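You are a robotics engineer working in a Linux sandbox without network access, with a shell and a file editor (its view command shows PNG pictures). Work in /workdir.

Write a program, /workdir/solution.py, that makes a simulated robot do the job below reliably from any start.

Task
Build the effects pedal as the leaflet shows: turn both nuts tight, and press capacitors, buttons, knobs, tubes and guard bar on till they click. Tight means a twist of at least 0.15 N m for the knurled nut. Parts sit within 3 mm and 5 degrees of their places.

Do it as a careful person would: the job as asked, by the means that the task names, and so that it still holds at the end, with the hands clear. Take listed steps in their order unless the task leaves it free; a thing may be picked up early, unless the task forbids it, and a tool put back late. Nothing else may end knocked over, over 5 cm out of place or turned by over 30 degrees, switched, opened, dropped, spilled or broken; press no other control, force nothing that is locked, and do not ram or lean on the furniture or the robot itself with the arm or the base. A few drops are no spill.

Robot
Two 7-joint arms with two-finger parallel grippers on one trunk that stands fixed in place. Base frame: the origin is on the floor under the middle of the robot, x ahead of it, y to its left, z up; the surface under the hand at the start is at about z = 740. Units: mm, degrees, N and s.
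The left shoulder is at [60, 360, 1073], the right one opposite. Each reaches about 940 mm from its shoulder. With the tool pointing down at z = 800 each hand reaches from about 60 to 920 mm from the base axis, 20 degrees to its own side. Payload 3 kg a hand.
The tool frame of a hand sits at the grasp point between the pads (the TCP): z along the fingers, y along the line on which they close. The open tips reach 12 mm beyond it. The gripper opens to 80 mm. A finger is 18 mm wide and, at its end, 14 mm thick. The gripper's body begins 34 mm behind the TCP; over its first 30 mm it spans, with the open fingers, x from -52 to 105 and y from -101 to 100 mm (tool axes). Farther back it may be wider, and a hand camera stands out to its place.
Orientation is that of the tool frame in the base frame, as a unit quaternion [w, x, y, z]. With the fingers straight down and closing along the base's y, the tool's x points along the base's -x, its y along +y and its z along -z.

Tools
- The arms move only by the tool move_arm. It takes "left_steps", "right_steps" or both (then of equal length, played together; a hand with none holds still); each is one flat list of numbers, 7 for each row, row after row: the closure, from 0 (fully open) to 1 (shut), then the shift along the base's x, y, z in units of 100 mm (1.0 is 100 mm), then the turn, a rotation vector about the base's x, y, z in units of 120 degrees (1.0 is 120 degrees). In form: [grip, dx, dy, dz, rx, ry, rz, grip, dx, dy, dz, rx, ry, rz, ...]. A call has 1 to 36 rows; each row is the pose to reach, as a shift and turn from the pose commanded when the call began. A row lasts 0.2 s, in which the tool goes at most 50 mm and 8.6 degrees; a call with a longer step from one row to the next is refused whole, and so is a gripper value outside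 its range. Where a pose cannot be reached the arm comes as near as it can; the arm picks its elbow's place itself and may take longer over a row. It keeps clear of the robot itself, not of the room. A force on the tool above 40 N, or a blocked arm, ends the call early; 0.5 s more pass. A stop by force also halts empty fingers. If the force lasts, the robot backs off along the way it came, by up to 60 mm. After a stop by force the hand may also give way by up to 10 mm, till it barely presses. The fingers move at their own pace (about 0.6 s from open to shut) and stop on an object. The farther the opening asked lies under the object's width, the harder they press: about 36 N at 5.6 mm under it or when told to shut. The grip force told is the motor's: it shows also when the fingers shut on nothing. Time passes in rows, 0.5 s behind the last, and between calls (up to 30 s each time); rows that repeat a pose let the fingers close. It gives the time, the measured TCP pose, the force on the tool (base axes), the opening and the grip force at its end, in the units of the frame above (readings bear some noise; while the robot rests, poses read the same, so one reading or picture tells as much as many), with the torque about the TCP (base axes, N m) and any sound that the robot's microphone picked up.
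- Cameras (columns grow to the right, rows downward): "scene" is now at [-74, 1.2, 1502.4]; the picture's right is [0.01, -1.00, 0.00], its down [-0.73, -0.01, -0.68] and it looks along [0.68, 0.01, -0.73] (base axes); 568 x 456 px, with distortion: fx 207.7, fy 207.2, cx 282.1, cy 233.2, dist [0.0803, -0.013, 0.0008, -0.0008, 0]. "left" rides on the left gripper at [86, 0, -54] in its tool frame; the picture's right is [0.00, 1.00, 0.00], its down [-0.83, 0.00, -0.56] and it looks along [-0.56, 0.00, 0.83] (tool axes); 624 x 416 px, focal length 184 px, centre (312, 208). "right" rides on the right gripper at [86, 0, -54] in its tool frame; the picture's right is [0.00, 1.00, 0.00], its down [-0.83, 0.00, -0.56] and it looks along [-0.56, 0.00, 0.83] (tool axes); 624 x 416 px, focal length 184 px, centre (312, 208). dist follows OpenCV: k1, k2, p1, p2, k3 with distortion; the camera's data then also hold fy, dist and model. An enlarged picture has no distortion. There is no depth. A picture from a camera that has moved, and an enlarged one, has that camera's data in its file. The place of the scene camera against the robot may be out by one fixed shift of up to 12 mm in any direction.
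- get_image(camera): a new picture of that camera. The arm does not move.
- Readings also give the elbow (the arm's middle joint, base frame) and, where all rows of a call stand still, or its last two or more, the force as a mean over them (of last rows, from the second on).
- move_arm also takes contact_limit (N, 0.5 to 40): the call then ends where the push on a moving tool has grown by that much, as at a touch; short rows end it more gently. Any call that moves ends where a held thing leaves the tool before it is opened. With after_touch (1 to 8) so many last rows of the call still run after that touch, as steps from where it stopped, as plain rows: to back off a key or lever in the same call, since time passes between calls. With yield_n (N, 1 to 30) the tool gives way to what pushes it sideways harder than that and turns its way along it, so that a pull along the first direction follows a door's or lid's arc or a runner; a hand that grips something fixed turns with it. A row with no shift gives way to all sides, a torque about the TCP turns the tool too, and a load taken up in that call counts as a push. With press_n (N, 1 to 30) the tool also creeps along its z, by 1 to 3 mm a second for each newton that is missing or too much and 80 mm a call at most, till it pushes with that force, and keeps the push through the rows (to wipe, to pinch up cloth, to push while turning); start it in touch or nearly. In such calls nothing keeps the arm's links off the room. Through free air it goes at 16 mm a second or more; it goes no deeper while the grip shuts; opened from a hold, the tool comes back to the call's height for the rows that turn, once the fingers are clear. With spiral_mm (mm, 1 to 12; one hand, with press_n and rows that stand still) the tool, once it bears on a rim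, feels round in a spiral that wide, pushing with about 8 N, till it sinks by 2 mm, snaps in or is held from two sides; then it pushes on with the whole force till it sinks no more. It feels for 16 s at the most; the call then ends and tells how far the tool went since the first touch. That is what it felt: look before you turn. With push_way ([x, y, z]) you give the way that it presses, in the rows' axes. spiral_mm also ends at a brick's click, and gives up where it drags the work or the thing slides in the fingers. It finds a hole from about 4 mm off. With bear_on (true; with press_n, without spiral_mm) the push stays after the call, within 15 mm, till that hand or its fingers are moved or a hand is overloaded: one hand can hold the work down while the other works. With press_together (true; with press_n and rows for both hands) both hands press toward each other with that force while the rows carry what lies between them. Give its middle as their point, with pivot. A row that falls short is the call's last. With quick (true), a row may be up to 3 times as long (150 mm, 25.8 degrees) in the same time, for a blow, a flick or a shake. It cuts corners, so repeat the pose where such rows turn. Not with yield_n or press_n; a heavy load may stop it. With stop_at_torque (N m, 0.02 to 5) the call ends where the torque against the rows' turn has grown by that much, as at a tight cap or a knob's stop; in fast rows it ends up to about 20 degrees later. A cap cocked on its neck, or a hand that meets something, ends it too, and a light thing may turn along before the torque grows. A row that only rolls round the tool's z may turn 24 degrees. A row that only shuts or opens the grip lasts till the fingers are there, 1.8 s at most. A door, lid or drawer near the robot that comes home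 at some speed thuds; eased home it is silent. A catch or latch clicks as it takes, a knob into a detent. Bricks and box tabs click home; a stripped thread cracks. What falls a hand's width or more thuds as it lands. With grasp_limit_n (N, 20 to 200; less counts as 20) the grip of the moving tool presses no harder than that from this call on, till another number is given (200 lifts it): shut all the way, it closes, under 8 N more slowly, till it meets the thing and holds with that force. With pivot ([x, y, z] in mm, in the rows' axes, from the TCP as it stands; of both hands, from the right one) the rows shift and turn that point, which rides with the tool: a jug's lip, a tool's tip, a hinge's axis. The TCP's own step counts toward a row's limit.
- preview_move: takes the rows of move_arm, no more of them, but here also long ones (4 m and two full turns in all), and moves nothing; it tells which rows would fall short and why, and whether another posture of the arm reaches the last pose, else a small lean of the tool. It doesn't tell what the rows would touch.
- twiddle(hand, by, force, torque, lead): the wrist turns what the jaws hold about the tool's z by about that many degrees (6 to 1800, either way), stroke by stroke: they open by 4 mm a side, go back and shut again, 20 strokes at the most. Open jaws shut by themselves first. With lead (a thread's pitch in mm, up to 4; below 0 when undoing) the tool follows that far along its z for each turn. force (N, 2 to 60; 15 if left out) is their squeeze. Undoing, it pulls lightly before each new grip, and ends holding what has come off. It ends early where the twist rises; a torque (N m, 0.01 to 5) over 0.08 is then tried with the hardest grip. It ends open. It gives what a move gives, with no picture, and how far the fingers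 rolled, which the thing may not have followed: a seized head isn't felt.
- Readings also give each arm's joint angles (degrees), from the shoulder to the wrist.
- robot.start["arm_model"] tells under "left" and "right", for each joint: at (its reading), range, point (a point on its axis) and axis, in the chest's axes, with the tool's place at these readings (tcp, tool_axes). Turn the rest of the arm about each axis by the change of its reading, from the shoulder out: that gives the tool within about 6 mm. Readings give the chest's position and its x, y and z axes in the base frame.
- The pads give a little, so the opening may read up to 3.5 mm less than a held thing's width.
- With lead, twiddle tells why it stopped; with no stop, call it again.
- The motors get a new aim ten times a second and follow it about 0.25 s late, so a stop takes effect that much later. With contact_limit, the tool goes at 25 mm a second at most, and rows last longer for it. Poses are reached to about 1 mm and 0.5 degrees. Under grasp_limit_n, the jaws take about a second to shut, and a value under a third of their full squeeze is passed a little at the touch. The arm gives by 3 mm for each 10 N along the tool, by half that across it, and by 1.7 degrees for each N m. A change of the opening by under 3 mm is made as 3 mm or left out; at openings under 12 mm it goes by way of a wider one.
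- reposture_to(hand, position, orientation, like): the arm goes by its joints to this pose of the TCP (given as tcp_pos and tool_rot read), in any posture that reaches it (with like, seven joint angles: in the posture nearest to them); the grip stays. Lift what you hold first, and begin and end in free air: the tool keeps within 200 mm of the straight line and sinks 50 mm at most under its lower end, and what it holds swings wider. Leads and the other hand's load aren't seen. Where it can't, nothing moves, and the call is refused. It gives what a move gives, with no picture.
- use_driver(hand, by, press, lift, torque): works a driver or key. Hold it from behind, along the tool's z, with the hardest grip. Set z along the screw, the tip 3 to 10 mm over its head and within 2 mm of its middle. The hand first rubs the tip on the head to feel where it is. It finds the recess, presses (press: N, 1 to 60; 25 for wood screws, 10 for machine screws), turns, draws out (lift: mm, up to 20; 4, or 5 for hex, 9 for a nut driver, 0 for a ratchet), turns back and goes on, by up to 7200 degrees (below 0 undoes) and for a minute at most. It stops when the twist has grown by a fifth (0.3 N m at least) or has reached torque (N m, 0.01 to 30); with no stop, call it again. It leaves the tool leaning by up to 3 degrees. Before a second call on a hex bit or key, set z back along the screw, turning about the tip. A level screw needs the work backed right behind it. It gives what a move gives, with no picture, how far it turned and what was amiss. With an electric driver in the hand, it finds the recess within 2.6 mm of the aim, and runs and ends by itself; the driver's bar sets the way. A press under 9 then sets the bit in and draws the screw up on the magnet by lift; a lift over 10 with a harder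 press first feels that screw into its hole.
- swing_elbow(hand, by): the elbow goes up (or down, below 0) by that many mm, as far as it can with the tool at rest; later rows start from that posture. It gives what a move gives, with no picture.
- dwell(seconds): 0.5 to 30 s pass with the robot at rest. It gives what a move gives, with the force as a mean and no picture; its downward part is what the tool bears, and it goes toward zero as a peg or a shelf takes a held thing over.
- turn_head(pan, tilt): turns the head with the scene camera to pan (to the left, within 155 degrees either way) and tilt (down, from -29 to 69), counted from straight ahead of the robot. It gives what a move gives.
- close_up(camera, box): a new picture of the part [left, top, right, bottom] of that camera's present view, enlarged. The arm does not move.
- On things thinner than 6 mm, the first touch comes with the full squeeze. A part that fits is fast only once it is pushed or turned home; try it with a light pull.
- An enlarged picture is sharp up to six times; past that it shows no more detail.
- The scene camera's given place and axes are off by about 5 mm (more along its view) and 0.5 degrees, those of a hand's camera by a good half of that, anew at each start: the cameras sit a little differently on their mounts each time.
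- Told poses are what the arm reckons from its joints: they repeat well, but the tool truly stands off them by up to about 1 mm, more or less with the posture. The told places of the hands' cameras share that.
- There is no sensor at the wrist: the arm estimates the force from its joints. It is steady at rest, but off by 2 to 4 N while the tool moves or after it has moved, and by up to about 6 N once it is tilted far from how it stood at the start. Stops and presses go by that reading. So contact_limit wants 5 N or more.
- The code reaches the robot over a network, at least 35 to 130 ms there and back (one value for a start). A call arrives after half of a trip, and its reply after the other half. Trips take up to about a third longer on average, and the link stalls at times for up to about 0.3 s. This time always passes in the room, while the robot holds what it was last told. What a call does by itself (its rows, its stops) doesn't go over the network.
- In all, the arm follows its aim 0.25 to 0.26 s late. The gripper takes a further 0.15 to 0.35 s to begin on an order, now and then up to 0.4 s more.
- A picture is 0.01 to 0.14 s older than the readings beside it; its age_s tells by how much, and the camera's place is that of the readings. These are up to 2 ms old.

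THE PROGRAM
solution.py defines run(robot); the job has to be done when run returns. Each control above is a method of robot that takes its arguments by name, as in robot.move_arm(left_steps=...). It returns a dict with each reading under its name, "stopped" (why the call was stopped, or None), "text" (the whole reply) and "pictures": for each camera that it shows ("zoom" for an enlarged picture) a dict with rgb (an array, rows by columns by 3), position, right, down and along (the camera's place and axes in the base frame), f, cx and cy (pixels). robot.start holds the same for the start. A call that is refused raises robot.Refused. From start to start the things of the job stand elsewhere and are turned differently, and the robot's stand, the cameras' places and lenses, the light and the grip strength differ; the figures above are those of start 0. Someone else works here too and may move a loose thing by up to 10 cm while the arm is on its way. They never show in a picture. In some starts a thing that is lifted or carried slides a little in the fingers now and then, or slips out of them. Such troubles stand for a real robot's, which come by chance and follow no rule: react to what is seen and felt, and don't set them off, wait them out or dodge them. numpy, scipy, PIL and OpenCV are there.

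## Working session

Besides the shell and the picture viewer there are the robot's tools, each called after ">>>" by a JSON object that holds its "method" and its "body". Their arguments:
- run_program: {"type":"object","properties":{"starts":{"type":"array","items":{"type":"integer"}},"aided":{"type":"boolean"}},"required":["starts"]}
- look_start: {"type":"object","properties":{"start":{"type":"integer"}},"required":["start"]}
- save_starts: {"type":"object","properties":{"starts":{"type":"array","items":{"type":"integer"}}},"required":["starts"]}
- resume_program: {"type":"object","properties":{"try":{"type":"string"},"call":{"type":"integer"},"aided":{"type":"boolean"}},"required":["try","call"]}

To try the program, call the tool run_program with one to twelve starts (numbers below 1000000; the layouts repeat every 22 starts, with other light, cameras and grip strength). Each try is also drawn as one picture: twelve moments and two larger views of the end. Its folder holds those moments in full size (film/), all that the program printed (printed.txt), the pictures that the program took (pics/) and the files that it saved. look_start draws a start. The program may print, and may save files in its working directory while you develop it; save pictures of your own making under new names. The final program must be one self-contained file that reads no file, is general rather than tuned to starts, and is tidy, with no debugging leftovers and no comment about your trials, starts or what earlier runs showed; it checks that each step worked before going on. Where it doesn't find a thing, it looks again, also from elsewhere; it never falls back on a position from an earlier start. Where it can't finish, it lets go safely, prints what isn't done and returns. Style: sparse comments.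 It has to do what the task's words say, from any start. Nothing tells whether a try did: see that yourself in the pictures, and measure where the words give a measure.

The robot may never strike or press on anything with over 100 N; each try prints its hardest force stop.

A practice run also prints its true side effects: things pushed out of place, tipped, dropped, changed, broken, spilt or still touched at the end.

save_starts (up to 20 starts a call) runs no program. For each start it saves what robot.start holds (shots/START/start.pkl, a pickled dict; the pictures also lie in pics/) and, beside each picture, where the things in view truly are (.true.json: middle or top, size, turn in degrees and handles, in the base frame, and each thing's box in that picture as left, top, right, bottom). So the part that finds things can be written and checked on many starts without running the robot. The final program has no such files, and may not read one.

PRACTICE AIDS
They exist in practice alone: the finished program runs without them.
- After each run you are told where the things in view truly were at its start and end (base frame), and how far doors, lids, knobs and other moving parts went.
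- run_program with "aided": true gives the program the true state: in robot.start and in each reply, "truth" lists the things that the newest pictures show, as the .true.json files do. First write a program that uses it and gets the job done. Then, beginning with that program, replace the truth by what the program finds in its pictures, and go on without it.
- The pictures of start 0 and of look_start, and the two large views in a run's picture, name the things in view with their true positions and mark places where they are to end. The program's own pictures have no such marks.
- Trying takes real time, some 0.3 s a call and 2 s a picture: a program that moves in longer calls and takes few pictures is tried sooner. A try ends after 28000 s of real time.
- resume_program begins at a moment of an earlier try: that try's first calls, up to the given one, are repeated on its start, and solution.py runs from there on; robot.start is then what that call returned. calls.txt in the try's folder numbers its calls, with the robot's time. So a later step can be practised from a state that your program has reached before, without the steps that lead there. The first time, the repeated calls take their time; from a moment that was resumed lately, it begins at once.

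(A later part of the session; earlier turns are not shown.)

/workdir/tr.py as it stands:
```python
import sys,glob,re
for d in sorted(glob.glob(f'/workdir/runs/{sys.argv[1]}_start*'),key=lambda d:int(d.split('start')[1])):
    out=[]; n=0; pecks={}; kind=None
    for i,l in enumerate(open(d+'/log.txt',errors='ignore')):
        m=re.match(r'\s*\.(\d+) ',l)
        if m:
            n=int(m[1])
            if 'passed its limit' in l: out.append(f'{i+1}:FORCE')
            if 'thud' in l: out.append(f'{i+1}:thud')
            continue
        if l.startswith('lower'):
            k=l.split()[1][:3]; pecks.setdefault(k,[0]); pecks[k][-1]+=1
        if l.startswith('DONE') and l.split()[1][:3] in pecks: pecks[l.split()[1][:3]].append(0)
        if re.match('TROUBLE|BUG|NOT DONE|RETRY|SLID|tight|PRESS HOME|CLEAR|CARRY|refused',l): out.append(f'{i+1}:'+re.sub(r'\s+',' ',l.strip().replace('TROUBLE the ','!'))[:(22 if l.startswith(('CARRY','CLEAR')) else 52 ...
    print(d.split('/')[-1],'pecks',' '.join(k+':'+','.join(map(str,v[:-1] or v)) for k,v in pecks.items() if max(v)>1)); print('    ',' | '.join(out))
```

>>> {"method": "run_program", "body": {"starts": [36,40,10,5,44,45,46,47,48,50,51,52], "aided": true}}

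```text
start 36: the program ran to its end; ended at 1376 s after 799 calls; force stops 0; side effects: none; picture: runs/029_start36/film.png
truly, at the start (base frame, mm): circuit board middle [500.0, 235.0, 778.0], turned -90.0 degrees; transformer middle [426.0, 60.0, 761.0], turned 135.0 degrees; pedal cover middle [640.0, 235.0, 772.0], turned -90.0 degrees; blue capacitor middle [557.0, 128.0, 756.0], turned 40.0 degrees; blue capacitor middle [639.0, -190.0, 756.0], turned 91.0 degrees; knurled nut middle [457.0, 120.0, 754.0], turned -40.0 degrees; knurled nut middle [704.0, -94.0, 754.0], turned 100.0 degrees; foot button middle [428.0, -43.0, 756.0], turned 3.0 degrees; foot button middle [703.0, -8.0, 756.0], turned -161.0 degrees; cream knob middle [731.0, -226.0, 757.0], turned 178.0 degrees; yellow knob middle [416.0, -233.0, 757.0], turned -129.0 degrees; teal knob middle [732.0, 129.0, 757.0], turned -60.0 degrees; amplifier tube middle [591.0, -241.0, 759.0], turned 3.0 degrees; amplifier tube middle [498.0, -247.0, 759.0], turned 88.0 degrees; guard bar middle [690.0, -240.0, 783.0], turned -90.0 degrees; pedal base middle [605.0, -10.0, 783.0], turned -90.0 degrees
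truly, at the end (base frame, mm): circuit board middle [633.0, -10.0, 787.0], turned -91.0 degrees; transformer middle [573.0, -8.0, 772.0], turned 89.0 degrees; pedal cover middle [607.0, -9.0, 778.0], turned -91.0 degrees; blue capacitor middle [648.0, 43.0, 779.0], turned 71.0 degrees; blue capacitor middle [646.0, -63.0, 779.0], turned -45.0 degrees; knurled nut middle [571.0, 44.0, 802.0], turned -56.0 degrees; knurled nut middle [569.0, -60.0, 802.0], turned 37.0 degrees; foot button middle [569.0, -60.0, 816.0], turned 60.0 degrees; foot button middle [571.0, 44.0, 816.0], turned -57.0 degrees; cream knob middle [615.0, 35.0, 807.0], turned -110.0 degrees; yellow knob middle [614.0, -9.0, 807.0], turned -115.0 degrees; teal knob middle [613.0, -53.0, 807.0], turned -31.0 degrees; amplifier tube middle [647.0, 14.0, 811.0], turned -164.0 degrees; amplifier tube middle [646.0, -34.0, 811.0], turned 136.0 degrees; guard bar middle [647.0, -9.0, 827.0], turned -91.0 degrees; teal t-shirt middle [879.0, 482.0, 783.0], its own corners (two of the hem, then the upper outer ends) [[971.0, 492.0, 743.0], [868.0, 467.0, 743.0], [962.0, 594.0, 755.0], [947.0, 423.0, 741.0]], the middle of its top edge [769.0, 514.0, 745.0], 12% lying open
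The pedal is built.

start 40: the program ran to its end; ended at 1383 s after 742 calls; force stops 0; side effects: none; picture: runs/029_start40/film.png
truly, at the start (base frame, mm): circuit board middle [655.0, 117.0, 770.0], turned 4.0 degrees; transformer middle [552.0, 262.0, 757.0], turned 80.0 degrees; pedal cover middle [833.0, 261.0, 772.0], turned 97.0 degrees; blue capacitor middle [547.0, -179.0, 747.0], turned 165.0 degrees; blue capacitor middle [619.0, -165.0, 756.0], turned 80.0 degrees; knurled nut middle [577.0, -267.0, 754.0], turned -92.0 degrees; knurled nut middle [775.0, -124.0, 754.0], turned 26.0 degrees; foot button middle [793.0, -220.0, 756.0], turned -166.0 degrees; foot button middle [696.0, -188.0, 756.0], turned 77.0 degrees; cream knob middle [764.0, -180.0, 757.0], turned 167.0 degrees; yellow knob middle [791.0, -280.0, 757.0], turned -94.0 degrees; teal knob middle [843.0, -149.0, 757.0], turned -120.0 degrees; amplifier tube middle [623.0, -38.0, 759.0], turned 168.0 degrees; amplifier tube middle [600.0, -92.0, 759.0], turned 167.0 degrees; guard bar middle [840.0, -240.0, 783.0], turned -90.0 degrees; pedal base middle [755.0, -10.0, 783.0], turned -90.0 degrees
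truly, at the end (base frame, mm): circuit board middle [783.0, -9.0, 787.0], turned -91.0 degrees; transformer middle [723.0, -8.0, 772.0], turned 89.0 degrees; pedal cover middle [756.0, -9.0, 778.0], turned -91.0 degrees; blue capacitor middle [796.0, -62.0, 779.0], turned -140.0 degrees; blue capacitor middle [798.0, 44.0, 779.0], turned -149.0 degrees; knurled nut middle [720.0, -60.0, 802.0], turned -99.0 degrees; knurled nut middle [721.0, 44.0, 802.0], turned -22.0 degrees; foot button middle [721.0, 44.0, 816.0], turned 178.0 degrees; foot button middle [720.0, -60.0, 816.0], turned 92.0 degrees; cream knob middle [764.0, 35.0, 807.0], turned 177.0 degrees; yellow knob middle [764.0, -9.0, 807.0], turned -108.0 degrees; teal knob middle [764.0, -53.0, 807.0], turned -151.0 degrees; amplifier tube middle [797.0, -33.0, 811.0], turned 74.0 degrees; amplifier tube middle [797.0, 15.0, 811.0], turned 91.0 degrees; guard bar middle [796.0, -9.0, 827.0], turned -91.0 degrees
The pedal is built.

start 10: the program ran to its end; ended at 1625 s after 1006 calls; force stops 0; side effects: none; picture: runs/029_start10/film.png
truly, at the start (base frame, mm): circuit board middle [606.0, 185.0, 770.0], turned -63.0 degrees; transformer middle [756.0, 224.0, 761.0], turned -105.0 degrees; pedal cover middle [822.0, 339.0, 772.0], turned -176.0 degrees; blue capacitor middle [658.0, 90.0, 756.0], turned -4.0 degrees; blue capacitor middle [892.0, -90.0, 756.0], turned -31.0 degrees; knurled nut middle [729.0, -54.0, 754.0], turned 161.0 degrees; knurled nut middle [567.0, 51.0, 754.0], turned 19.0 degrees; foot button middle [627.0, -41.0, 756.0], turned 35.0 degrees; foot button middle [622.0, 72.0, 756.0], turned -178.0 degrees; cream knob middle [863.0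, 155.0, 757.0], turned 161.0 degrees; yellow knob middle [809.0, -102.0, 757.0], turned 172.0 degrees; teal knob middle [546.0, -109.0, 749.0], turned -75.0 degrees; amplifier tube middle [580.0, -22.0, 759.0], turned 110.0 degrees; amplifier tube middle [659.0, -150.0, 759.0], turned -170.0 degrees; guard bar middle [840.0, -140.0, 783.0], turned -90.0 degrees; pedal base middle [755.0, 90.0, 783.0], turned -90.0 degrees
truly, at the end (base frame, mm): circuit board middle [785.0, 92.0, 787.0], turned -91.0 degrees; transformer middle [725.0, 93.0, 772.0], turned -91.0 degrees; pedal cover middle [759.0, 92.0, 778.0], turned -91.0 degrees; blue capacitor middle [800.0, 144.0, 779.0], turned -110.0 degrees; blue capacitor middle [798.0, 38.0, 779.0], turned -65.0 degrees; knurled nut middle [722.0, 41.0, 802.0], turned 140.0 degrees; knurled nut middle [724.0, 145.0, 802.0], turned 10.0 degrees; foot button middle [722.0, 41.0, 816.0], turned 34.0 degrees; foot button middle [724.0, 145.0, 816.0], turned 151.0 degrees; cream knob middle [767.0, 136.0, 807.0], turned -96.0 degrees; yellow knob middle [766.0, 92.0, 807.0], turned 141.0 degrees; teal knob middle [765.0, 48.0, 807.0], turned -83.0 degrees; amplifier tube middle [800.0, 115.0, 811.0], turned -162.0 degrees; amplifier tube middle [799.0, 67.0, 811.0], turned 91.0 degrees; guard bar middle [799.0, 92.0, 827.0], turned -91.0 degrees
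The pedal is built.

start 5: the program ran to its end; ended at 1248 s after 696 calls; force stops 0; side effects: none; picture: runs/029_start5/film.png
truly, at the start (base frame, mm): circuit board middle [600.0, 235.0, 778.0], turned -90.0 degrees; transformer middle [767.0, -130.0, 761.0], turned -2.0 degrees; pedal cover middle [740.0, 235.0, 772.0], turned -90.0 degrees; blue capacitor middle [550.0, 26.0, 756.0], turned -59.0 degrees; blue capacitor middle [579.0, 135.0, 756.0], turned -45.0 degrees; knurled nut middle [686.0, 123.0, 754.0], turned -165.0 degrees; knurled nut middle [592.0, -75.0, 754.0], turned -61.0 degrees; foot button middle [835.0, -65.0, 756.0], turned -71.0 degrees; foot button middle [525.0, -80.0, 756.0], turned -178.0 degrees; cream knob middle [625.0, -202.0, 757.0], turned 141.0 degrees; yellow knob middle [755.0, -262.0, 757.0], turned -70.0 degrees; teal knob middle [816.0, 52.0, 757.0], turned -85.0 degrees; amplifier tube middle [581.0, -121.0, 759.0], turned -93.0 degrees; amplifier tube middle [683.0, -174.0, 759.0], turned -43.0 degrees; guard bar middle [790.0, -240.0, 783.0], turned -90.0 degrees; pedal base middle [705.0, -10.0, 783.0], turned -90.0 degrees
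truly, at the end (base frame, mm): circuit board middle [731.0, -10.0, 787.0], turned -93.0 degrees; transformer middle [671.0, -7.0, 772.0], turned 87.0 degrees; pedal cover middle [705.0, -8.0, 778.0], turned -93.0 degrees; blue capacitor middle [748.0, 42.0, 779.0], turned -130.0 degrees; blue capacitor middle [743.0, -64.0, 779.0], turned 108.0 degrees; knurled nut middle [671.0, 45.0, 802.0], turned 157.0 degrees; knurled nut middle [666.0, -59.0, 802.0], turned -49.0 degrees; foot button middle [671.0, 45.0, 816.0], turned -149.0 degrees; foot button middle [666.0, -59.0, 816.0], turned 179.0 degrees; cream knob middle [714.0, 35.0, 807.0], turned 153.0 degrees; yellow knob middle [712.0, -9.0, 807.0], turned -177.0 degrees; teal knob middle [710.0, -53.0, 807.0], turned -104.0 degrees; amplifier tube middle [746.0, 13.0, 811.0], turned -165.0 degrees; amplifier tube middle [744.0, -35.0, 811.0], turned -47.0 degrees; guard bar middle [745.0, -10.0, 827.0], turned -93.0 degrees
The pedal is built.

start 44: the program ran to its end; ended at 1352 s after 780 calls; force stops 0; side effects: none; picture: runs/029_start44/film.png
truly, at the start (base frame, mm): circuit board middle [557.0, 211.0, 777.0], turned 63.0 degrees; transformer middle [524.0, -37.0, 761.0], turned 139.0 degrees; pedal cover middle [690.0, 185.0, 772.0], turned -90.0 degrees; blue capacitor middle [772.0, -10.0, 756.0], turned 145.0 degrees; blue capacitor middle [723.0, 53.0, 756.0], turned 123.0 degrees; knurled nut middle [533.0, -301.0, 754.0], turned 96.0 degrees; knurled nut middle [477.0, -332.0, 754.0], turned -31.0 degrees; foot button middle [755.0, -173.0, 756.0], turned 64.0 degrees; foot button middle [672.0, -335.0, 756.0], turned 96.0 degrees; cream knob middle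 [481.0, -246.0, 757.0], turned -93.0 degrees; yellow knob middle [792.0, -274.0, 757.0], turned -60.0 degrees; teal knob middle [829.0, -319.0, 749.0], turned -103.0 degrees; amplifier tube middle [483.0, -104.0, 759.0], turned -49.0 degrees; amplifier tube middle [705.0, -274.0, 759.0], turned 110.0 degrees; guard bar middle [740.0, -290.0, 783.0], turned -90.0 degrees; pedal base middle [655.0, -60.0, 783.0], turned -90.0 degrees
truly, at the end (base frame, mm): circuit board middle [682.0, -61.0, 787.0], turned -91.0 degrees; transformer middle [622.0, -59.0, 772.0], turned 89.0 degrees; pedal cover middle [655.0, -60.0, 778.0], turned -91.0 degrees; blue capacitor middle [697.0, -8.0, 779.0], turned 38.0 degrees; blue capacitor middle [695.0, -114.0, 779.0], turned 130.0 degrees; knurled nut middle [620.0, -7.0, 802.0], turned 107.0 degrees; knurled nut middle [619.0, -111.0, 802.0], turned -12.0 degrees; foot button middle [619.0, -111.0, 816.0], turned 33.0 degrees; foot button middle [620.0, -7.0, 818.0], turned 127.0 degrees; cream knob middle [664.0, -16.0, 807.0], turned -108.0 degrees; yellow knob middle [663.0, -60.0, 807.0], turned -5.0 degrees; teal knob middle [662.0, -104.0, 807.0], turned -9.0 degrees; amplifier tube middle [695.0, -85.0, 811.0], turned -44.0 degrees; amplifier tube middle [696.0, -37.0, 811.0], turned -164.0 degrees; guard bar middle [695.0, -60.0, 827.0], turned -91.0 degrees; blue plug middle [921.0, -547.0, 746.0], turned 90.0 degrees
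The pedal is built.

start 45: the program ran to its end; ended at 1320 s after 743 calls; force stops 0; side effects: none; picture: runs/029_start45/film.png
truly, at the start (base frame, mm): circuit board middle [500.0, 285.0, 778.0], turned -90.0 degrees; transformer middle [507.0, 155.0, 761.0], turned 94.0 degrees; pedal cover middle [632.0, 333.0, 772.0], turned -7.0 degrees; blue capacitor middle [417.0, -181.0, 756.0], turned 68.0 degrees; blue capacitor middle [441.0, 296.0, 756.0], turned 77.0 degrees; knurled nut middle [477.0, -161.0, 754.0], turned 165.0 degrees; knurled nut middle [484.0, -70.0, 754.0], turned -158.0 degrees; foot button middle [398.0, -57.0, 751.0], turned -92.0 degrees; foot button middle [717.0, -59.0, 756.0], turned -133.0 degrees; cream knob middle [707.0, 85.0, 757.0], turned 130.0 degrees; yellow knob middle [627.0, -204.0, 757.0], turned -153.0 degrees; teal knob middle [627.0, -62.0, 757.0], turned -177.0 degrees; amplifier tube middle [511.0, 81.0, 759.0], turned -154.0 degrees; amplifier tube middle [741.0, -114.0, 759.0], turned 153.0 degrees; guard bar middle [690.0, -190.0, 783.0], turned -90.0 degrees; pedal base middle [605.0, 40.0, 783.0], turned -90.0 degrees
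truly, at the end (base frame, mm): circuit board middle [633.0, 40.0, 787.0], turned -90.0 degrees; transformer middle [573.0, 41.0, 772.0], turned 90.0 degrees; pedal cover middle [607.0, 41.0, 778.0], turned -90.0 degrees; blue capacitor middle [647.0, -13.0, 779.0], turned -70.0 degrees; blue capacitor middle [648.0, 93.0, 779.0], turned 72.0 degrees; knurled nut middle [570.0, -11.0, 802.0], turned 171.0 degrees; knurled nut middle [571.0, 93.0, 802.0], turned -161.0 degrees; foot button middle [571.0, 93.0, 816.0], turned -88.0 degrees; foot button middle [570.0, -11.0, 816.0], turned -149.0 degrees; cream knob middle [615.0, 84.0, 807.0], turned 85.0 degrees; yellow knob middle [614.0, 40.0, 807.0], turned -78.0 degrees; teal knob middle [614.0, -4.0, 807.0], turned -162.0 degrees; amplifier tube middle [647.0, 16.0, 811.0], turned 174.0 degrees; amplifier tube middle [647.0, 64.0, 811.0], turned -164.0 degrees; guard bar middle [647.0, 40.0, 827.0], turned -90.0 degrees; teal t-shirt middle [879.0, 532.0, 783.0], its own corners (two of the hem, then the upper outer ends) [[971.0, 542.0, 743.0], [868.0, 517.0, 743.0], [962.0, 644.0, 755.0], [947.0, 473.0, 741.0]], the middle of its top edge [769.0, 564.0, 745.0], 12% lying open
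The pedal is built.

start 46: the program ran to its end; ended at 1324 s after 738 calls; force stops 0; side effects: none; picture: runs/029_start46/film.png
truly, at the start (base frame, mm): circuit board middle [470.0, 158.0, 777.0], turned 146.0 degrees; transformer middle [602.0, 65.0, 761.0], turned -80.0 degrees; pedal cover middle [640.0, 185.0, 772.0], turned -90.0 degrees; blue capacitor middle [643.0, -300.0, 756.0], turned -68.0 degrees; blue capacitor middle [730.0, 77.0, 756.0], turned 22.0 degrees; knurled nut middle [569.0, -246.0, 754.0], turned -115.0 degrees; knurled nut middle [575.0, -301.0, 754.0], turned 31.0 degrees; foot button middle [444.0, -123.0, 756.0], turned -98.0 degrees; foot button middle [404.0, -173.0, 752.0], turned -9.0 degrees; cream knob middle [735.0, -142.0, 757.0], turned 66.0 degrees; yellow knob middle [436.0, -256.0, 757.0], turned 78.0 degrees; teal knob middle [659.0, -178.0, 757.0], turned 74.0 degrees; amplifier tube middle [456.0, -29.0, 759.0], turned -164.0 degrees; amplifier tube middle [705.0, -62.0, 759.0], turned 136.0 degrees; guard bar middle [690.0, -290.0, 783.0], turned -90.0 degrees; pedal base middle [605.0, -60.0, 783.0], turned -90.0 degrees
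truly, at the end (base frame, mm): circuit board middle [631.0, -59.0, 787.0], turned -92.0 degrees; transformer middle [571.0, -58.0, 772.0], turned -91.0 degrees; pedal cover middle [605.0, -58.0, 778.0], turned -91.0 degrees; blue capacitor middle [647.0, -7.0, 779.0], turned -111.0 degrees; blue capacitor middle [644.0, -112.0, 779.0], turned -50.0 degrees; knurled nut middle [567.0, -109.0, 802.0], turned -118.0 degrees; knurled nut middle [570.0, -5.0, 802.0], turned 38.0 degrees; foot button middle [567.0, -109.0, 816.0], turned -100.0 degrees; foot button middle [570.0, -5.0, 816.0], turned -100.0 degrees; cream knob middle [613.0, -15.0, 807.0], turned 109.0 degrees; yellow knob middle [612.0, -59.0, 807.0], turned 92.0 degrees; teal knob middle [611.0, -103.0, 807.0], turned -32.0 degrees; amplifier tube middle [646.0, -35.0, 811.0], turned -165.0 degrees; amplifier tube middle [644.0, -83.0, 811.0], turned -45.0 degrees; guard bar middle [645.0, -59.0, 827.0], turned -91.0 degrees; blue plug middle [871.0, -547.0, 746.0], turned 90.0 degrees
The pedal is built.

start 47: the program ran to its end; ended at 1433 s after 813 calls; force stops 0; side effects: none; picture: runs/029_start47/film.png
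truly, at the start (base frame, mm): circuit board middle [483.0, 278.0, 774.0], turned 28.0 degrees; transformer middle [527.0, -116.0, 761.0], turned -136.0 degrees; pedal cover middle [654.0, 310.0, 772.0], turned -80.0 degrees; blue capacitor middle [429.0, -64.0, 756.0], turned 17.0 degrees; blue capacitor middle [513.0, 5.0, 756.0], turned -18.0 degrees; knurled nut middle [472.0, -3.0, 754.0], turned 162.0 degrees; knurled nut middle [694.0, 11.0, 754.0], turned -173.0 degrees; foot button middle [453.0, -164.0, 756.0], turned -82.0 degrees; foot button middle [595.0, -123.0, 756.0], turned -28.0 degrees; cream knob middle [394.0, -182.0, 749.0], turned -93.0 degrees; yellow knob middle [424.0, -107.0, 757.0], turned -168.0 degrees; teal knob middle [730.0, -236.0, 757.0], turned -109.0 degrees; amplifier tube middle [405.0, -310.0, 750.0], turned -163.0 degrees; amplifier tube middle [741.0, -72.0, 759.0], turned 37.0 degrees; guard bar middle [690.0, -190.0, 783.0], turned -90.0 degrees; pedal base middle [605.0, 40.0, 783.0], turned -90.0 degrees
truly, at the end (base frame, mm): circuit board middle [637.0, 38.0, 787.0], turned -91.0 degrees; transformer middle [577.0, 41.0, 772.0], turned -91.0 degrees; pedal cover middle [611.0, 39.0, 778.0], turned -91.0 degrees; blue capacitor middle [652.0, 91.0, 779.0], turned 47.0 degrees; blue capacitor middle [649.0, -15.0, 779.0], turned -45.0 degrees; knurled nut middle [573.0, -12.0, 802.0], turned 146.0 degrees; knurled nut middle [575.0, 92.0, 802.0], turned -82.0 degrees; foot button middle [575.0, 92.0, 818.0], turned -68.0 degrees; foot button middle [573.0, -12.0, 816.0], turned 0.0 degrees; cream knob middle [619.0, 83.0, 807.0], turned -90.0 degrees; yellow knob middle [618.0, 39.0, 807.0], turned -169.0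 degrees; teal knob middle [617.0, -5.0, 808.0], turned -6.0 degrees; amplifier tube middle [651.0, 62.0, 811.0], turned -165.0 degrees; amplifier tube middle [650.0, 14.0, 811.0], turned 135.0 degrees; guard bar middle [651.0, 38.0, 827.0], turned -91.0 degrees; teal t-shirt middle [879.0, 532.0, 783.0], its own corners (two of the hem, then the upper outer ends) [[971.0, 542.0, 743.0], [868.0, 517.0, 743.0], [962.0, 644.0, 755.0], [947.0, 473.0, 741.0]], the middle of its top edge [769.0, 564.0, 745.0], 12% lying open
The pedal is built.

start 48: the program ran to its end; ended at 1224 s after 695 calls; force stops 0; side effects: none; picture: runs/029_start48/film.png
truly, at the start (base frame, mm): circuit board middle [466.0, 191.0, 775.0], turned 130.0 degrees; transformer middle [681.0, -186.0, 761.0], turned 62.0 degrees; pedal cover middle [643.0, 223.0, 772.0], turned 26.0 degrees; blue capacitor middle [422.0, -326.0, 756.0], turned -51.0 degrees; blue capacitor middle [435.0, -182.0, 756.0], turned -94.0 degrees; knurled nut middle [731.0, -70.0, 754.0], turned -23.0 degrees; knurled nut middle [605.0, -236.0, 754.0], turned -30.0 degrees; foot button middle [511.0, -248.0, 756.0], turned -157.0 degrees; foot button middle [630.0, -313.0, 756.0], turned 33.0 degrees; cream knob middle [430.0, -265.0, 757.0], turned -33.0 degrees; yellow knob middle [520.0, -45.0, 757.0], turned 82.0 degrees; teal knob middle [528.0, -173.0, 757.0], turned 83.0 degrees; amplifier tube middle [422.0, -130.0, 759.0], turned 82.0 degrees; amplifier tube middle [486.0, -134.0, 759.0], turned 19.0 degrees; guard bar middle [690.0, -290.0, 783.0], turned -90.0 degrees; pedal base middle [605.0, -60.0, 783.0], turned -90.0 degrees
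truly, at the end (base frame, mm): circuit board middle [632.0, -58.0, 787.0], turned -90.0 degrees; transformer middle [572.0, -58.0, 772.0], turned 90.0 degrees; pedal cover middle [606.0, -57.0, 778.0], turned -90.0 degrees; blue capacitor middle [646.0, -111.0, 779.0], turned -50.0 degrees; blue capacitor middle [647.0, -5.0, 779.0], turned -118.0 degrees; knurled nut middle [570.0, -5.0, 802.0], turned 6.0 degrees; knurled nut middle [569.0, -109.0, 802.0], turned -5.0 degrees; foot button middle [569.0, -109.0, 818.0], turned -142.0 degrees; foot button middle [570.0, -5.0, 816.0], turned -60.0 degrees; cream knob middle [614.0, -14.0, 807.0], turned -49.0 degrees; yellow knob middle [613.0, -58.0, 807.0], turned 156.0 degrees; teal knob middle [613.0, -102.0, 807.0], turned 82.0 degrees; amplifier tube middle [647.0, -34.0, 811.0], turned -165.0 degrees; amplifier tube middle [646.0, -82.0, 811.0], turned -44.0 degrees; guard bar middle [646.0, -57.0, 827.0], turned -91.0 degrees; blue plug middle [871.0, -547.0, 746.0], turned 90.0 degrees
The pedal is built.

start 50: the program ran to its end; ended at 1488 s after 815 calls; force stops 0; side effects: none; picture: runs/029_start50/film.png
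truly, at the start (base frame, mm): circuit board middle [563.0, 265.0, 777.0], turned -75.0 degrees; transformer middle [468.0, 242.0, 761.0], turned -53.0 degrees; pedal cover middle [743.0, 211.0, 772.0], turned -90.0 degrees; blue capacitor middle [456.0, 140.0, 747.0], turned -180.0 degrees; blue capacitor middle [627.0, 117.0, 756.0], turned 21.0 degrees; knurled nut middle [623.0, 153.0, 754.0], turned 77.0 degrees; knurled nut middle [672.0, -120.0, 754.0], turned 92.0 degrees; foot button middle [754.0, 43.0, 756.0], turned -65.0 degrees; foot button middle [788.0, -201.0, 756.0], turned 151.0 degrees; cream knob middle [504.0, -29.0, 757.0], turned -89.0 degrees; yellow knob middle [443.0, -76.0, 749.0], turned -94.0 degrees; teal knob middle [538.0, 38.0, 757.0], turned -127.0 degrees; amplifier tube middle [483.0, -131.0, 759.0], turned -91.0 degrees; amplifier tube middle [786.0, -131.0, 759.0], turned 122.0 degrees; guard bar middle [740.0, -240.0, 783.0], turned -90.0 degrees; pedal base middle [655.0, -10.0, 783.0], turned -90.0 degrees
truly, at the end (base frame, mm): circuit board middle [684.0, -10.0, 787.0], turned -90.0 degrees; transformer middle [623.0, -10.0, 772.0], turned -90.0 degrees; pedal cover middle [658.0, -9.0, 778.0], turned -90.0 degrees; blue capacitor middle [698.0, 43.0, 779.0], turned -109.0 degrees; knurled nut middle [621.0, -61.0, 802.0], turned 53.0 degrees; knurled nut middle [621.0, 43.0, 802.0], turned 45.0 degrees; foot button middle [621.0, 43.0, 816.0], turned 9.0 degrees; foot button middle [621.0, -61.0, 816.0], turned -156.0 degrees; cream knob middle [665.0, 34.0, 807.0], turned -103.0 degrees; yellow knob middle [665.0, -10.0, 807.0], turned -127.0 degrees; teal knob middle [664.0, -54.0, 807.0], turned -128.0 degrees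; amplifier tube middle [698.0, 14.0, 811.0], turned -163.0 degrees; amplifier tube middle [697.0, -34.0, 811.0], turned 137.0 degrees; guard bar middle [698.0, -9.0, 827.0], turned -90.0 degrees; teal t-shirt middle [929.0, 482.0, 783.0], its own corners (two of the hem, then the upper outer ends) [[1021.0, 492.0, 743.0], [918.0, 467.0, 743.0], [1012.0, 594.0, 755.0], [997.0, 423.0, 741.0]], the middle of its top edge [819.0, 514.0, 745.0], 12% lying open; purple plug middle [921.0, -567.0, 746.0], turned 90.0 degrees
The pedal is built.

start 51: the program ran to its end; ended at 1389 s after 785 calls; force stops 0; side effects: none; picture: runs/029_start51/film.png
truly, at the start (base frame, mm): circuit board middle [550.0, 235.0, 778.0], turned -90.0 degrees; transformer middle [593.0, -156.0, 761.0], turned 175.0 degrees; pedal cover middle [701.0, 272.0, 772.0], turned 138.0 degrees; blue capacitor middle [762.0, -76.0, 756.0], turned 156.0 degrees; blue capacitor middle [566.0, 75.0, 756.0], turned 6.0 degrees; knurled nut middle [475.0, -62.0, 754.0], turned 114.0 degrees; knurled nut middle [596.0, -203.0, 754.0], turned 37.0 degrees; foot button middle [488.0, 130.0, 756.0], turned -64.0 degrees; foot button middle [507.0, -142.0, 756.0], turned 54.0 degrees; cream knob middle [442.0, -185.0, 749.0], turned 79.0 degrees; yellow knob middle [445.0, -348.0, 749.0], turned -73.0 degrees; teal knob middle [518.0, -10.0, 757.0], turned 45.0 degrees; amplifier tube middle [668.0, -254.0, 759.0], turned -110.0 degrees; amplifier tube middle [799.0, -277.0, 759.0], turned -1.0 degrees; guard bar middle [740.0, -240.0, 783.0], turned -90.0 degrees; pedal base middle [655.0, -10.0, 783.0], turned -90.0 degrees
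truly, at the end (base frame, mm): circuit board middle [683.0, -10.0, 787.0], turned -90.0 degrees; transformer middle [622.0, -9.0, 772.0], turned -90.0 degrees; pedal cover middle [656.0, -9.0, 778.0], turned -91.0 degrees; blue capacitor middle [697.0, 43.0, 779.0], turned 72.0 degrees; blue capacitor middle [696.0, -63.0, 779.0], turned -49.0 degrees; knurled nut middle [620.0, 43.0, 802.0], turned 112.0 degrees; knurled nut middle [620.0, -61.0, 802.0], turned 38.0 degrees; foot button middle [620.0, 43.0, 816.0], turned -65.0 degrees; foot button middle [619.0, -61.0, 818.0], turned 54.0 degrees; cream knob middle [664.0, 34.0, 807.0], turned -174.0 degrees; yellow knob middle [664.0, -10.0, 807.0], turned 40.0 degrees; teal knob middle [663.0, -54.0, 807.0], turned -1.0 degrees; amplifier tube middle [696.0, -34.0, 811.0], turned 137.0 degrees; amplifier tube middle [697.0, 14.0, 811.0], turned -163.0 degrees; guard bar middle [696.0, -9.0, 827.0], turned -91.0 degrees; teal t-shirt middle [929.0, 482.0, 783.0], its own corners (two of the hem, then the upper outer ends) [[1021.0, 492.0, 743.0], [918.0, 467.0, 743.0], [1012.0, 594.0, 755.0], [997.0, 423.0, 741.0]], the middle of its top edge [819.0, 514.0, 745.0], 12% lying open
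The pedal is built.

start 52: the program ran to its end; ended at 6238 s after 2412 calls; force stops 12, the hardest at 40 N; side effects: none; picture: runs/029_start52/film.png
truly, at the start (base frame, mm): circuit board middle [461.0, 322.0, 775.0], turned 150.0 degrees; transformer middle [539.0, 162.0, 761.0], turned 90.0 degrees; pedal cover middle [640.0, 285.0, 772.0], turned -90.0 degrees; blue capacitor middle [404.0, -278.0, 750.0], turned 175.0 degrees; blue capacitor middle [518.0, 101.0, 756.0], turned 105.0 degrees; knurled nut middle [431.0, -192.0, 754.0], turned 155.0 degrees; knurled nut middle [500.0, -78.0, 754.0], turned -112.0 degrees; foot button middle [482.0, -210.0, 756.0], turned 123.0 degrees; foot button middle [728.0, -75.0, 756.0], turned -35.0 degrees; cream knob middle [745.0, -233.0, 757.0], turned 112.0 degrees; yellow knob middle [607.0, -149.0, 757.0], turned -173.0 degrees; teal knob middle [431.0, 65.0, 757.0], turned 102.0 degrees; amplifier tube middle [638.0, -108.0, 759.0], turned 60.0 degrees; amplifier tube middle [489.0, 59.0, 759.0], turned -124.0 degrees; guard bar middle [690.0, -190.0, 783.0], turned -90.0 degrees; pedal base middle [605.0, 40.0, 783.0], turned -90.0 degrees
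truly, at the end (base frame, mm): circuit board middle [633.0, 32.0, 787.0], turned -92.0 degrees; transformer middle [573.0, 33.0, 772.0], turned 89.0 degrees; pedal cover middle [608.0, 31.0, 778.0], turned -92.0 degrees; blue capacitor middle [648.0, 84.0, 779.0], turned 47.0 degrees; knurled nut middle [572.0, 85.0, 802.0], turned -66.0 degrees; knurled nut middle [570.0, -19.0, 802.0], turned -129.0 degrees; foot button middle [484.0, -212.0, 756.0], turned 122.0 degrees; foot button middle [730.0, -77.0, 756.0], turned -35.0 degrees; cream knob middle [747.0, -235.0, 757.0], turned 112.0 degrees; yellow knob middle [609.0, -151.0, 757.0], turned -173.0 degrees; teal knob middle [433.0, 63.0, 757.0], turned 102.0 degrees; amplifier tube middle [640.0, -110.0, 759.0], turned 60.0 degrees; amplifier tube middle [492.0, 58.0, 759.0], turned -124.0 degrees; guard bar middle [692.0, -192.0, 783.0], turned -90.0 degrees; teal t-shirt middle [879.0, 532.0, 783.0], its own corners (two of the hem, then the upper outer ends) [[971.0, 542.0, 743.0], [868.0, 517.0, 743.0], [962.0, 644.0, 755.0], [947.0, 473.0, 741.0]], the middle of its top edge [769.0, 564.0, 745.0], 12% lying open; purple plug middle [871.0, -518.0, 746.0], turned 90.0 degrees
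Stopped: the nut could not be fitted
Not done: nut, button, button, cream knob, yellow knob, teal knob, tube, tube, guard bar
```

```bash
cd /workdir; python tr.py 029 | cut -c1-260; wc -l src/*.py
```

```text
029_start5 pecks cap:1,2
     17:CLEAR teal knob [814.9 | 21:CARRY teal knob  | 645:NOT DONE teal knob TRUE d [ 0.6 1.9 -0.3] tilt 0 yaw | 657:PRESS HOME [ 0.5 0.5 -2.2] True | 666:CARRY tube  | 830:NOT DONE guard bar TRUE d [ 0. -0.3 -6. ] tilt 0 yaw | 850:PRESS HOME [-0.2 0.3 -0. ] 
029_start10 pecks cap:25,1 cov:6 yel:10
     17:CLEAR cream knob [862. | 22:CARRY cream knob  | 110:CARRY capacitor  | 335:CARRY capacitor None t | 339:CARRY guard bar  | 360:CARRY capacitor  | 775:NOT DONE button TRUE d [ 0.4 -1.1 0.3] tilt 0 yaw 15 | 787:PRESS HOME [ 0.4 -0.1 -2.4] True | 962:CARR
029_start36 pecks cap:10,2
     91:CARRY capacitor  | 584:!button slipped out of the right hand | 746:CARRY tube  | 824:CARRY tube  | 936:NOT DONE guard bar TRUE d [ 0.6 -1.1 -5.5] tilt 0 ya | 952:PRESS HOME [0.5 0.7 0.1] True
029_start40 pecks cap:4,1
     34:!circuit board slipped out of the left hand | 115:CARRY capacitor  | 761:CARRY tube  | 827:NOT DONE tube TRUE d [1. 1.1 2.3] tilt 0 yaw 74.0 t  | 841:PRESS HOME [-0. 0.2 -2.3] True | 884:NOT DONE guard bar TRUE d [-0.5 0.9 -6.1] tilt 0 yaw | 904:PRESS 
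029_start44 pecks cap:5,1 tub:1,2
     91:CARRY capacitor  | 535:NOT DONE button TRUE d [0.8 1. 0.7] tilt 0 yaw 127.0 | 543:PRESS HOME [-0.2 -0.3 -1.4] True | 581:NOT DONE button TRUE d [-0.3 0.9 0.6] tilt 0 yaw 33. | 593:PRESS HOME [ 0.8 -0.3 -2.6] True | 676:CARRY teal knob None t | 680:CARR
029_start45 pecks cre:2
     225:!nut is not where it was seen | 487:CARRY button  | 684:CARRY tube  | 763:CARRY tube  | 872:NOT DONE guard bar TRUE d [-0.3 -0. -6.3] tilt 0 yaw | 890:PRESS HOME [ 0.4 0.4 -0. ] True
029_start46 pecks cap:2,4 tub:2,1
     654:CARRY tube  | 741:CARRY tube  | 768:CARRY tube  | 874:NOT DONE guard bar TRUE d [ 0.3 0.4 -6.1] tilt 0 yaw | 893:PRESS HOME [-0.1 -0.6 -0. ] True
029_start47 pecks yel:3 tea:2
     95:CARRY capacitor  | 272:!nut slipped out of the left hand | 292:!nut seems to have moved | 407:!nut is not where it was seen | 554:NOT DONE button TRUE d [ 0.3 -1.1 0.3] tilt 0 yaw 1. | 564:PRESS HOME [ 0.3 -0.3 -2.7] True | 601:NOT DONE button TRUE d [
029_start48 pecks cap:1,2
     476:NOT DONE button TRUE d [0.1 0.7 0.3] tilt 0 yaw -142 | 483:PRESS HOME [ 0.3 -0.6 -1.4] True | 490:!button is not where it was seen | 516:tight route -0.12 11.26 | 710:CARRY tube  | 822:NOT DONE guard bar TRUE d [-0. 1. -6.] tilt 0 yaw -9 | 841:PRESS H
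029_start50 pecks yel:3
     89:CARRY capacitor  | 169:CARRY capacitor  | 183:SLID 0.88 0.52 [ 1. 0.1 -0.4 -0. 12.4 0. ] TRUE d [  | 237:NOT DONE capacitor TRUE d [ 0.6 -0.3 0.2] tilt 0 yaw | 256:PRESS HOME [-0.6 0.2 -2.1] True | 309:!nut slipped out of the left hand | 679:thud | 681
029_start51 pecks cap:3,1
     141:NOT DONE capacitor TRUE d [0.6 0.1 0. ] tilt 0 yaw - | 156:PRESS HOME [ 1. -0.2 -1.8] True | 165:CARRY capacitor  | 571:CARRY cream knob  | 651:CARRY yellow knob  | 721:NOT DONE yellow knob TRUE d [ 0.4 -0.1 -0. ] tilt 0  | 731:PRESS HOME [ 0.1 0.2 -2
029_start52 pecks cap:1,3
     81:SLID 0.97 0.74 [-0.2 -0.1 3.8 0.1 -0.9 -0.1] TRUE d  | 361:!nut slipped out of the right hand | 517:NOT DONE nut TRUE d [-0.1 1.5 -0.6] tilt 180 yaw 0.0 | 623:FORCE | 641:NOT DONE nut TRUE d [ 0.2 0.8 -0.7] tilt 180 yaw 46. | 734:FORCE | 765:NOT DONE n
    36 src/05_dev.py
   167 src/10_geometry.py
   277 src/20_edges.py
   235 src/30_arms.py
   193 src/35_parts.py
   395 src/40_sight.py
   327 src/50_plans.py
   131 src/60_moves.py
   289 src/65_watch.py
   531 src/70_job.py
  2581 total
```

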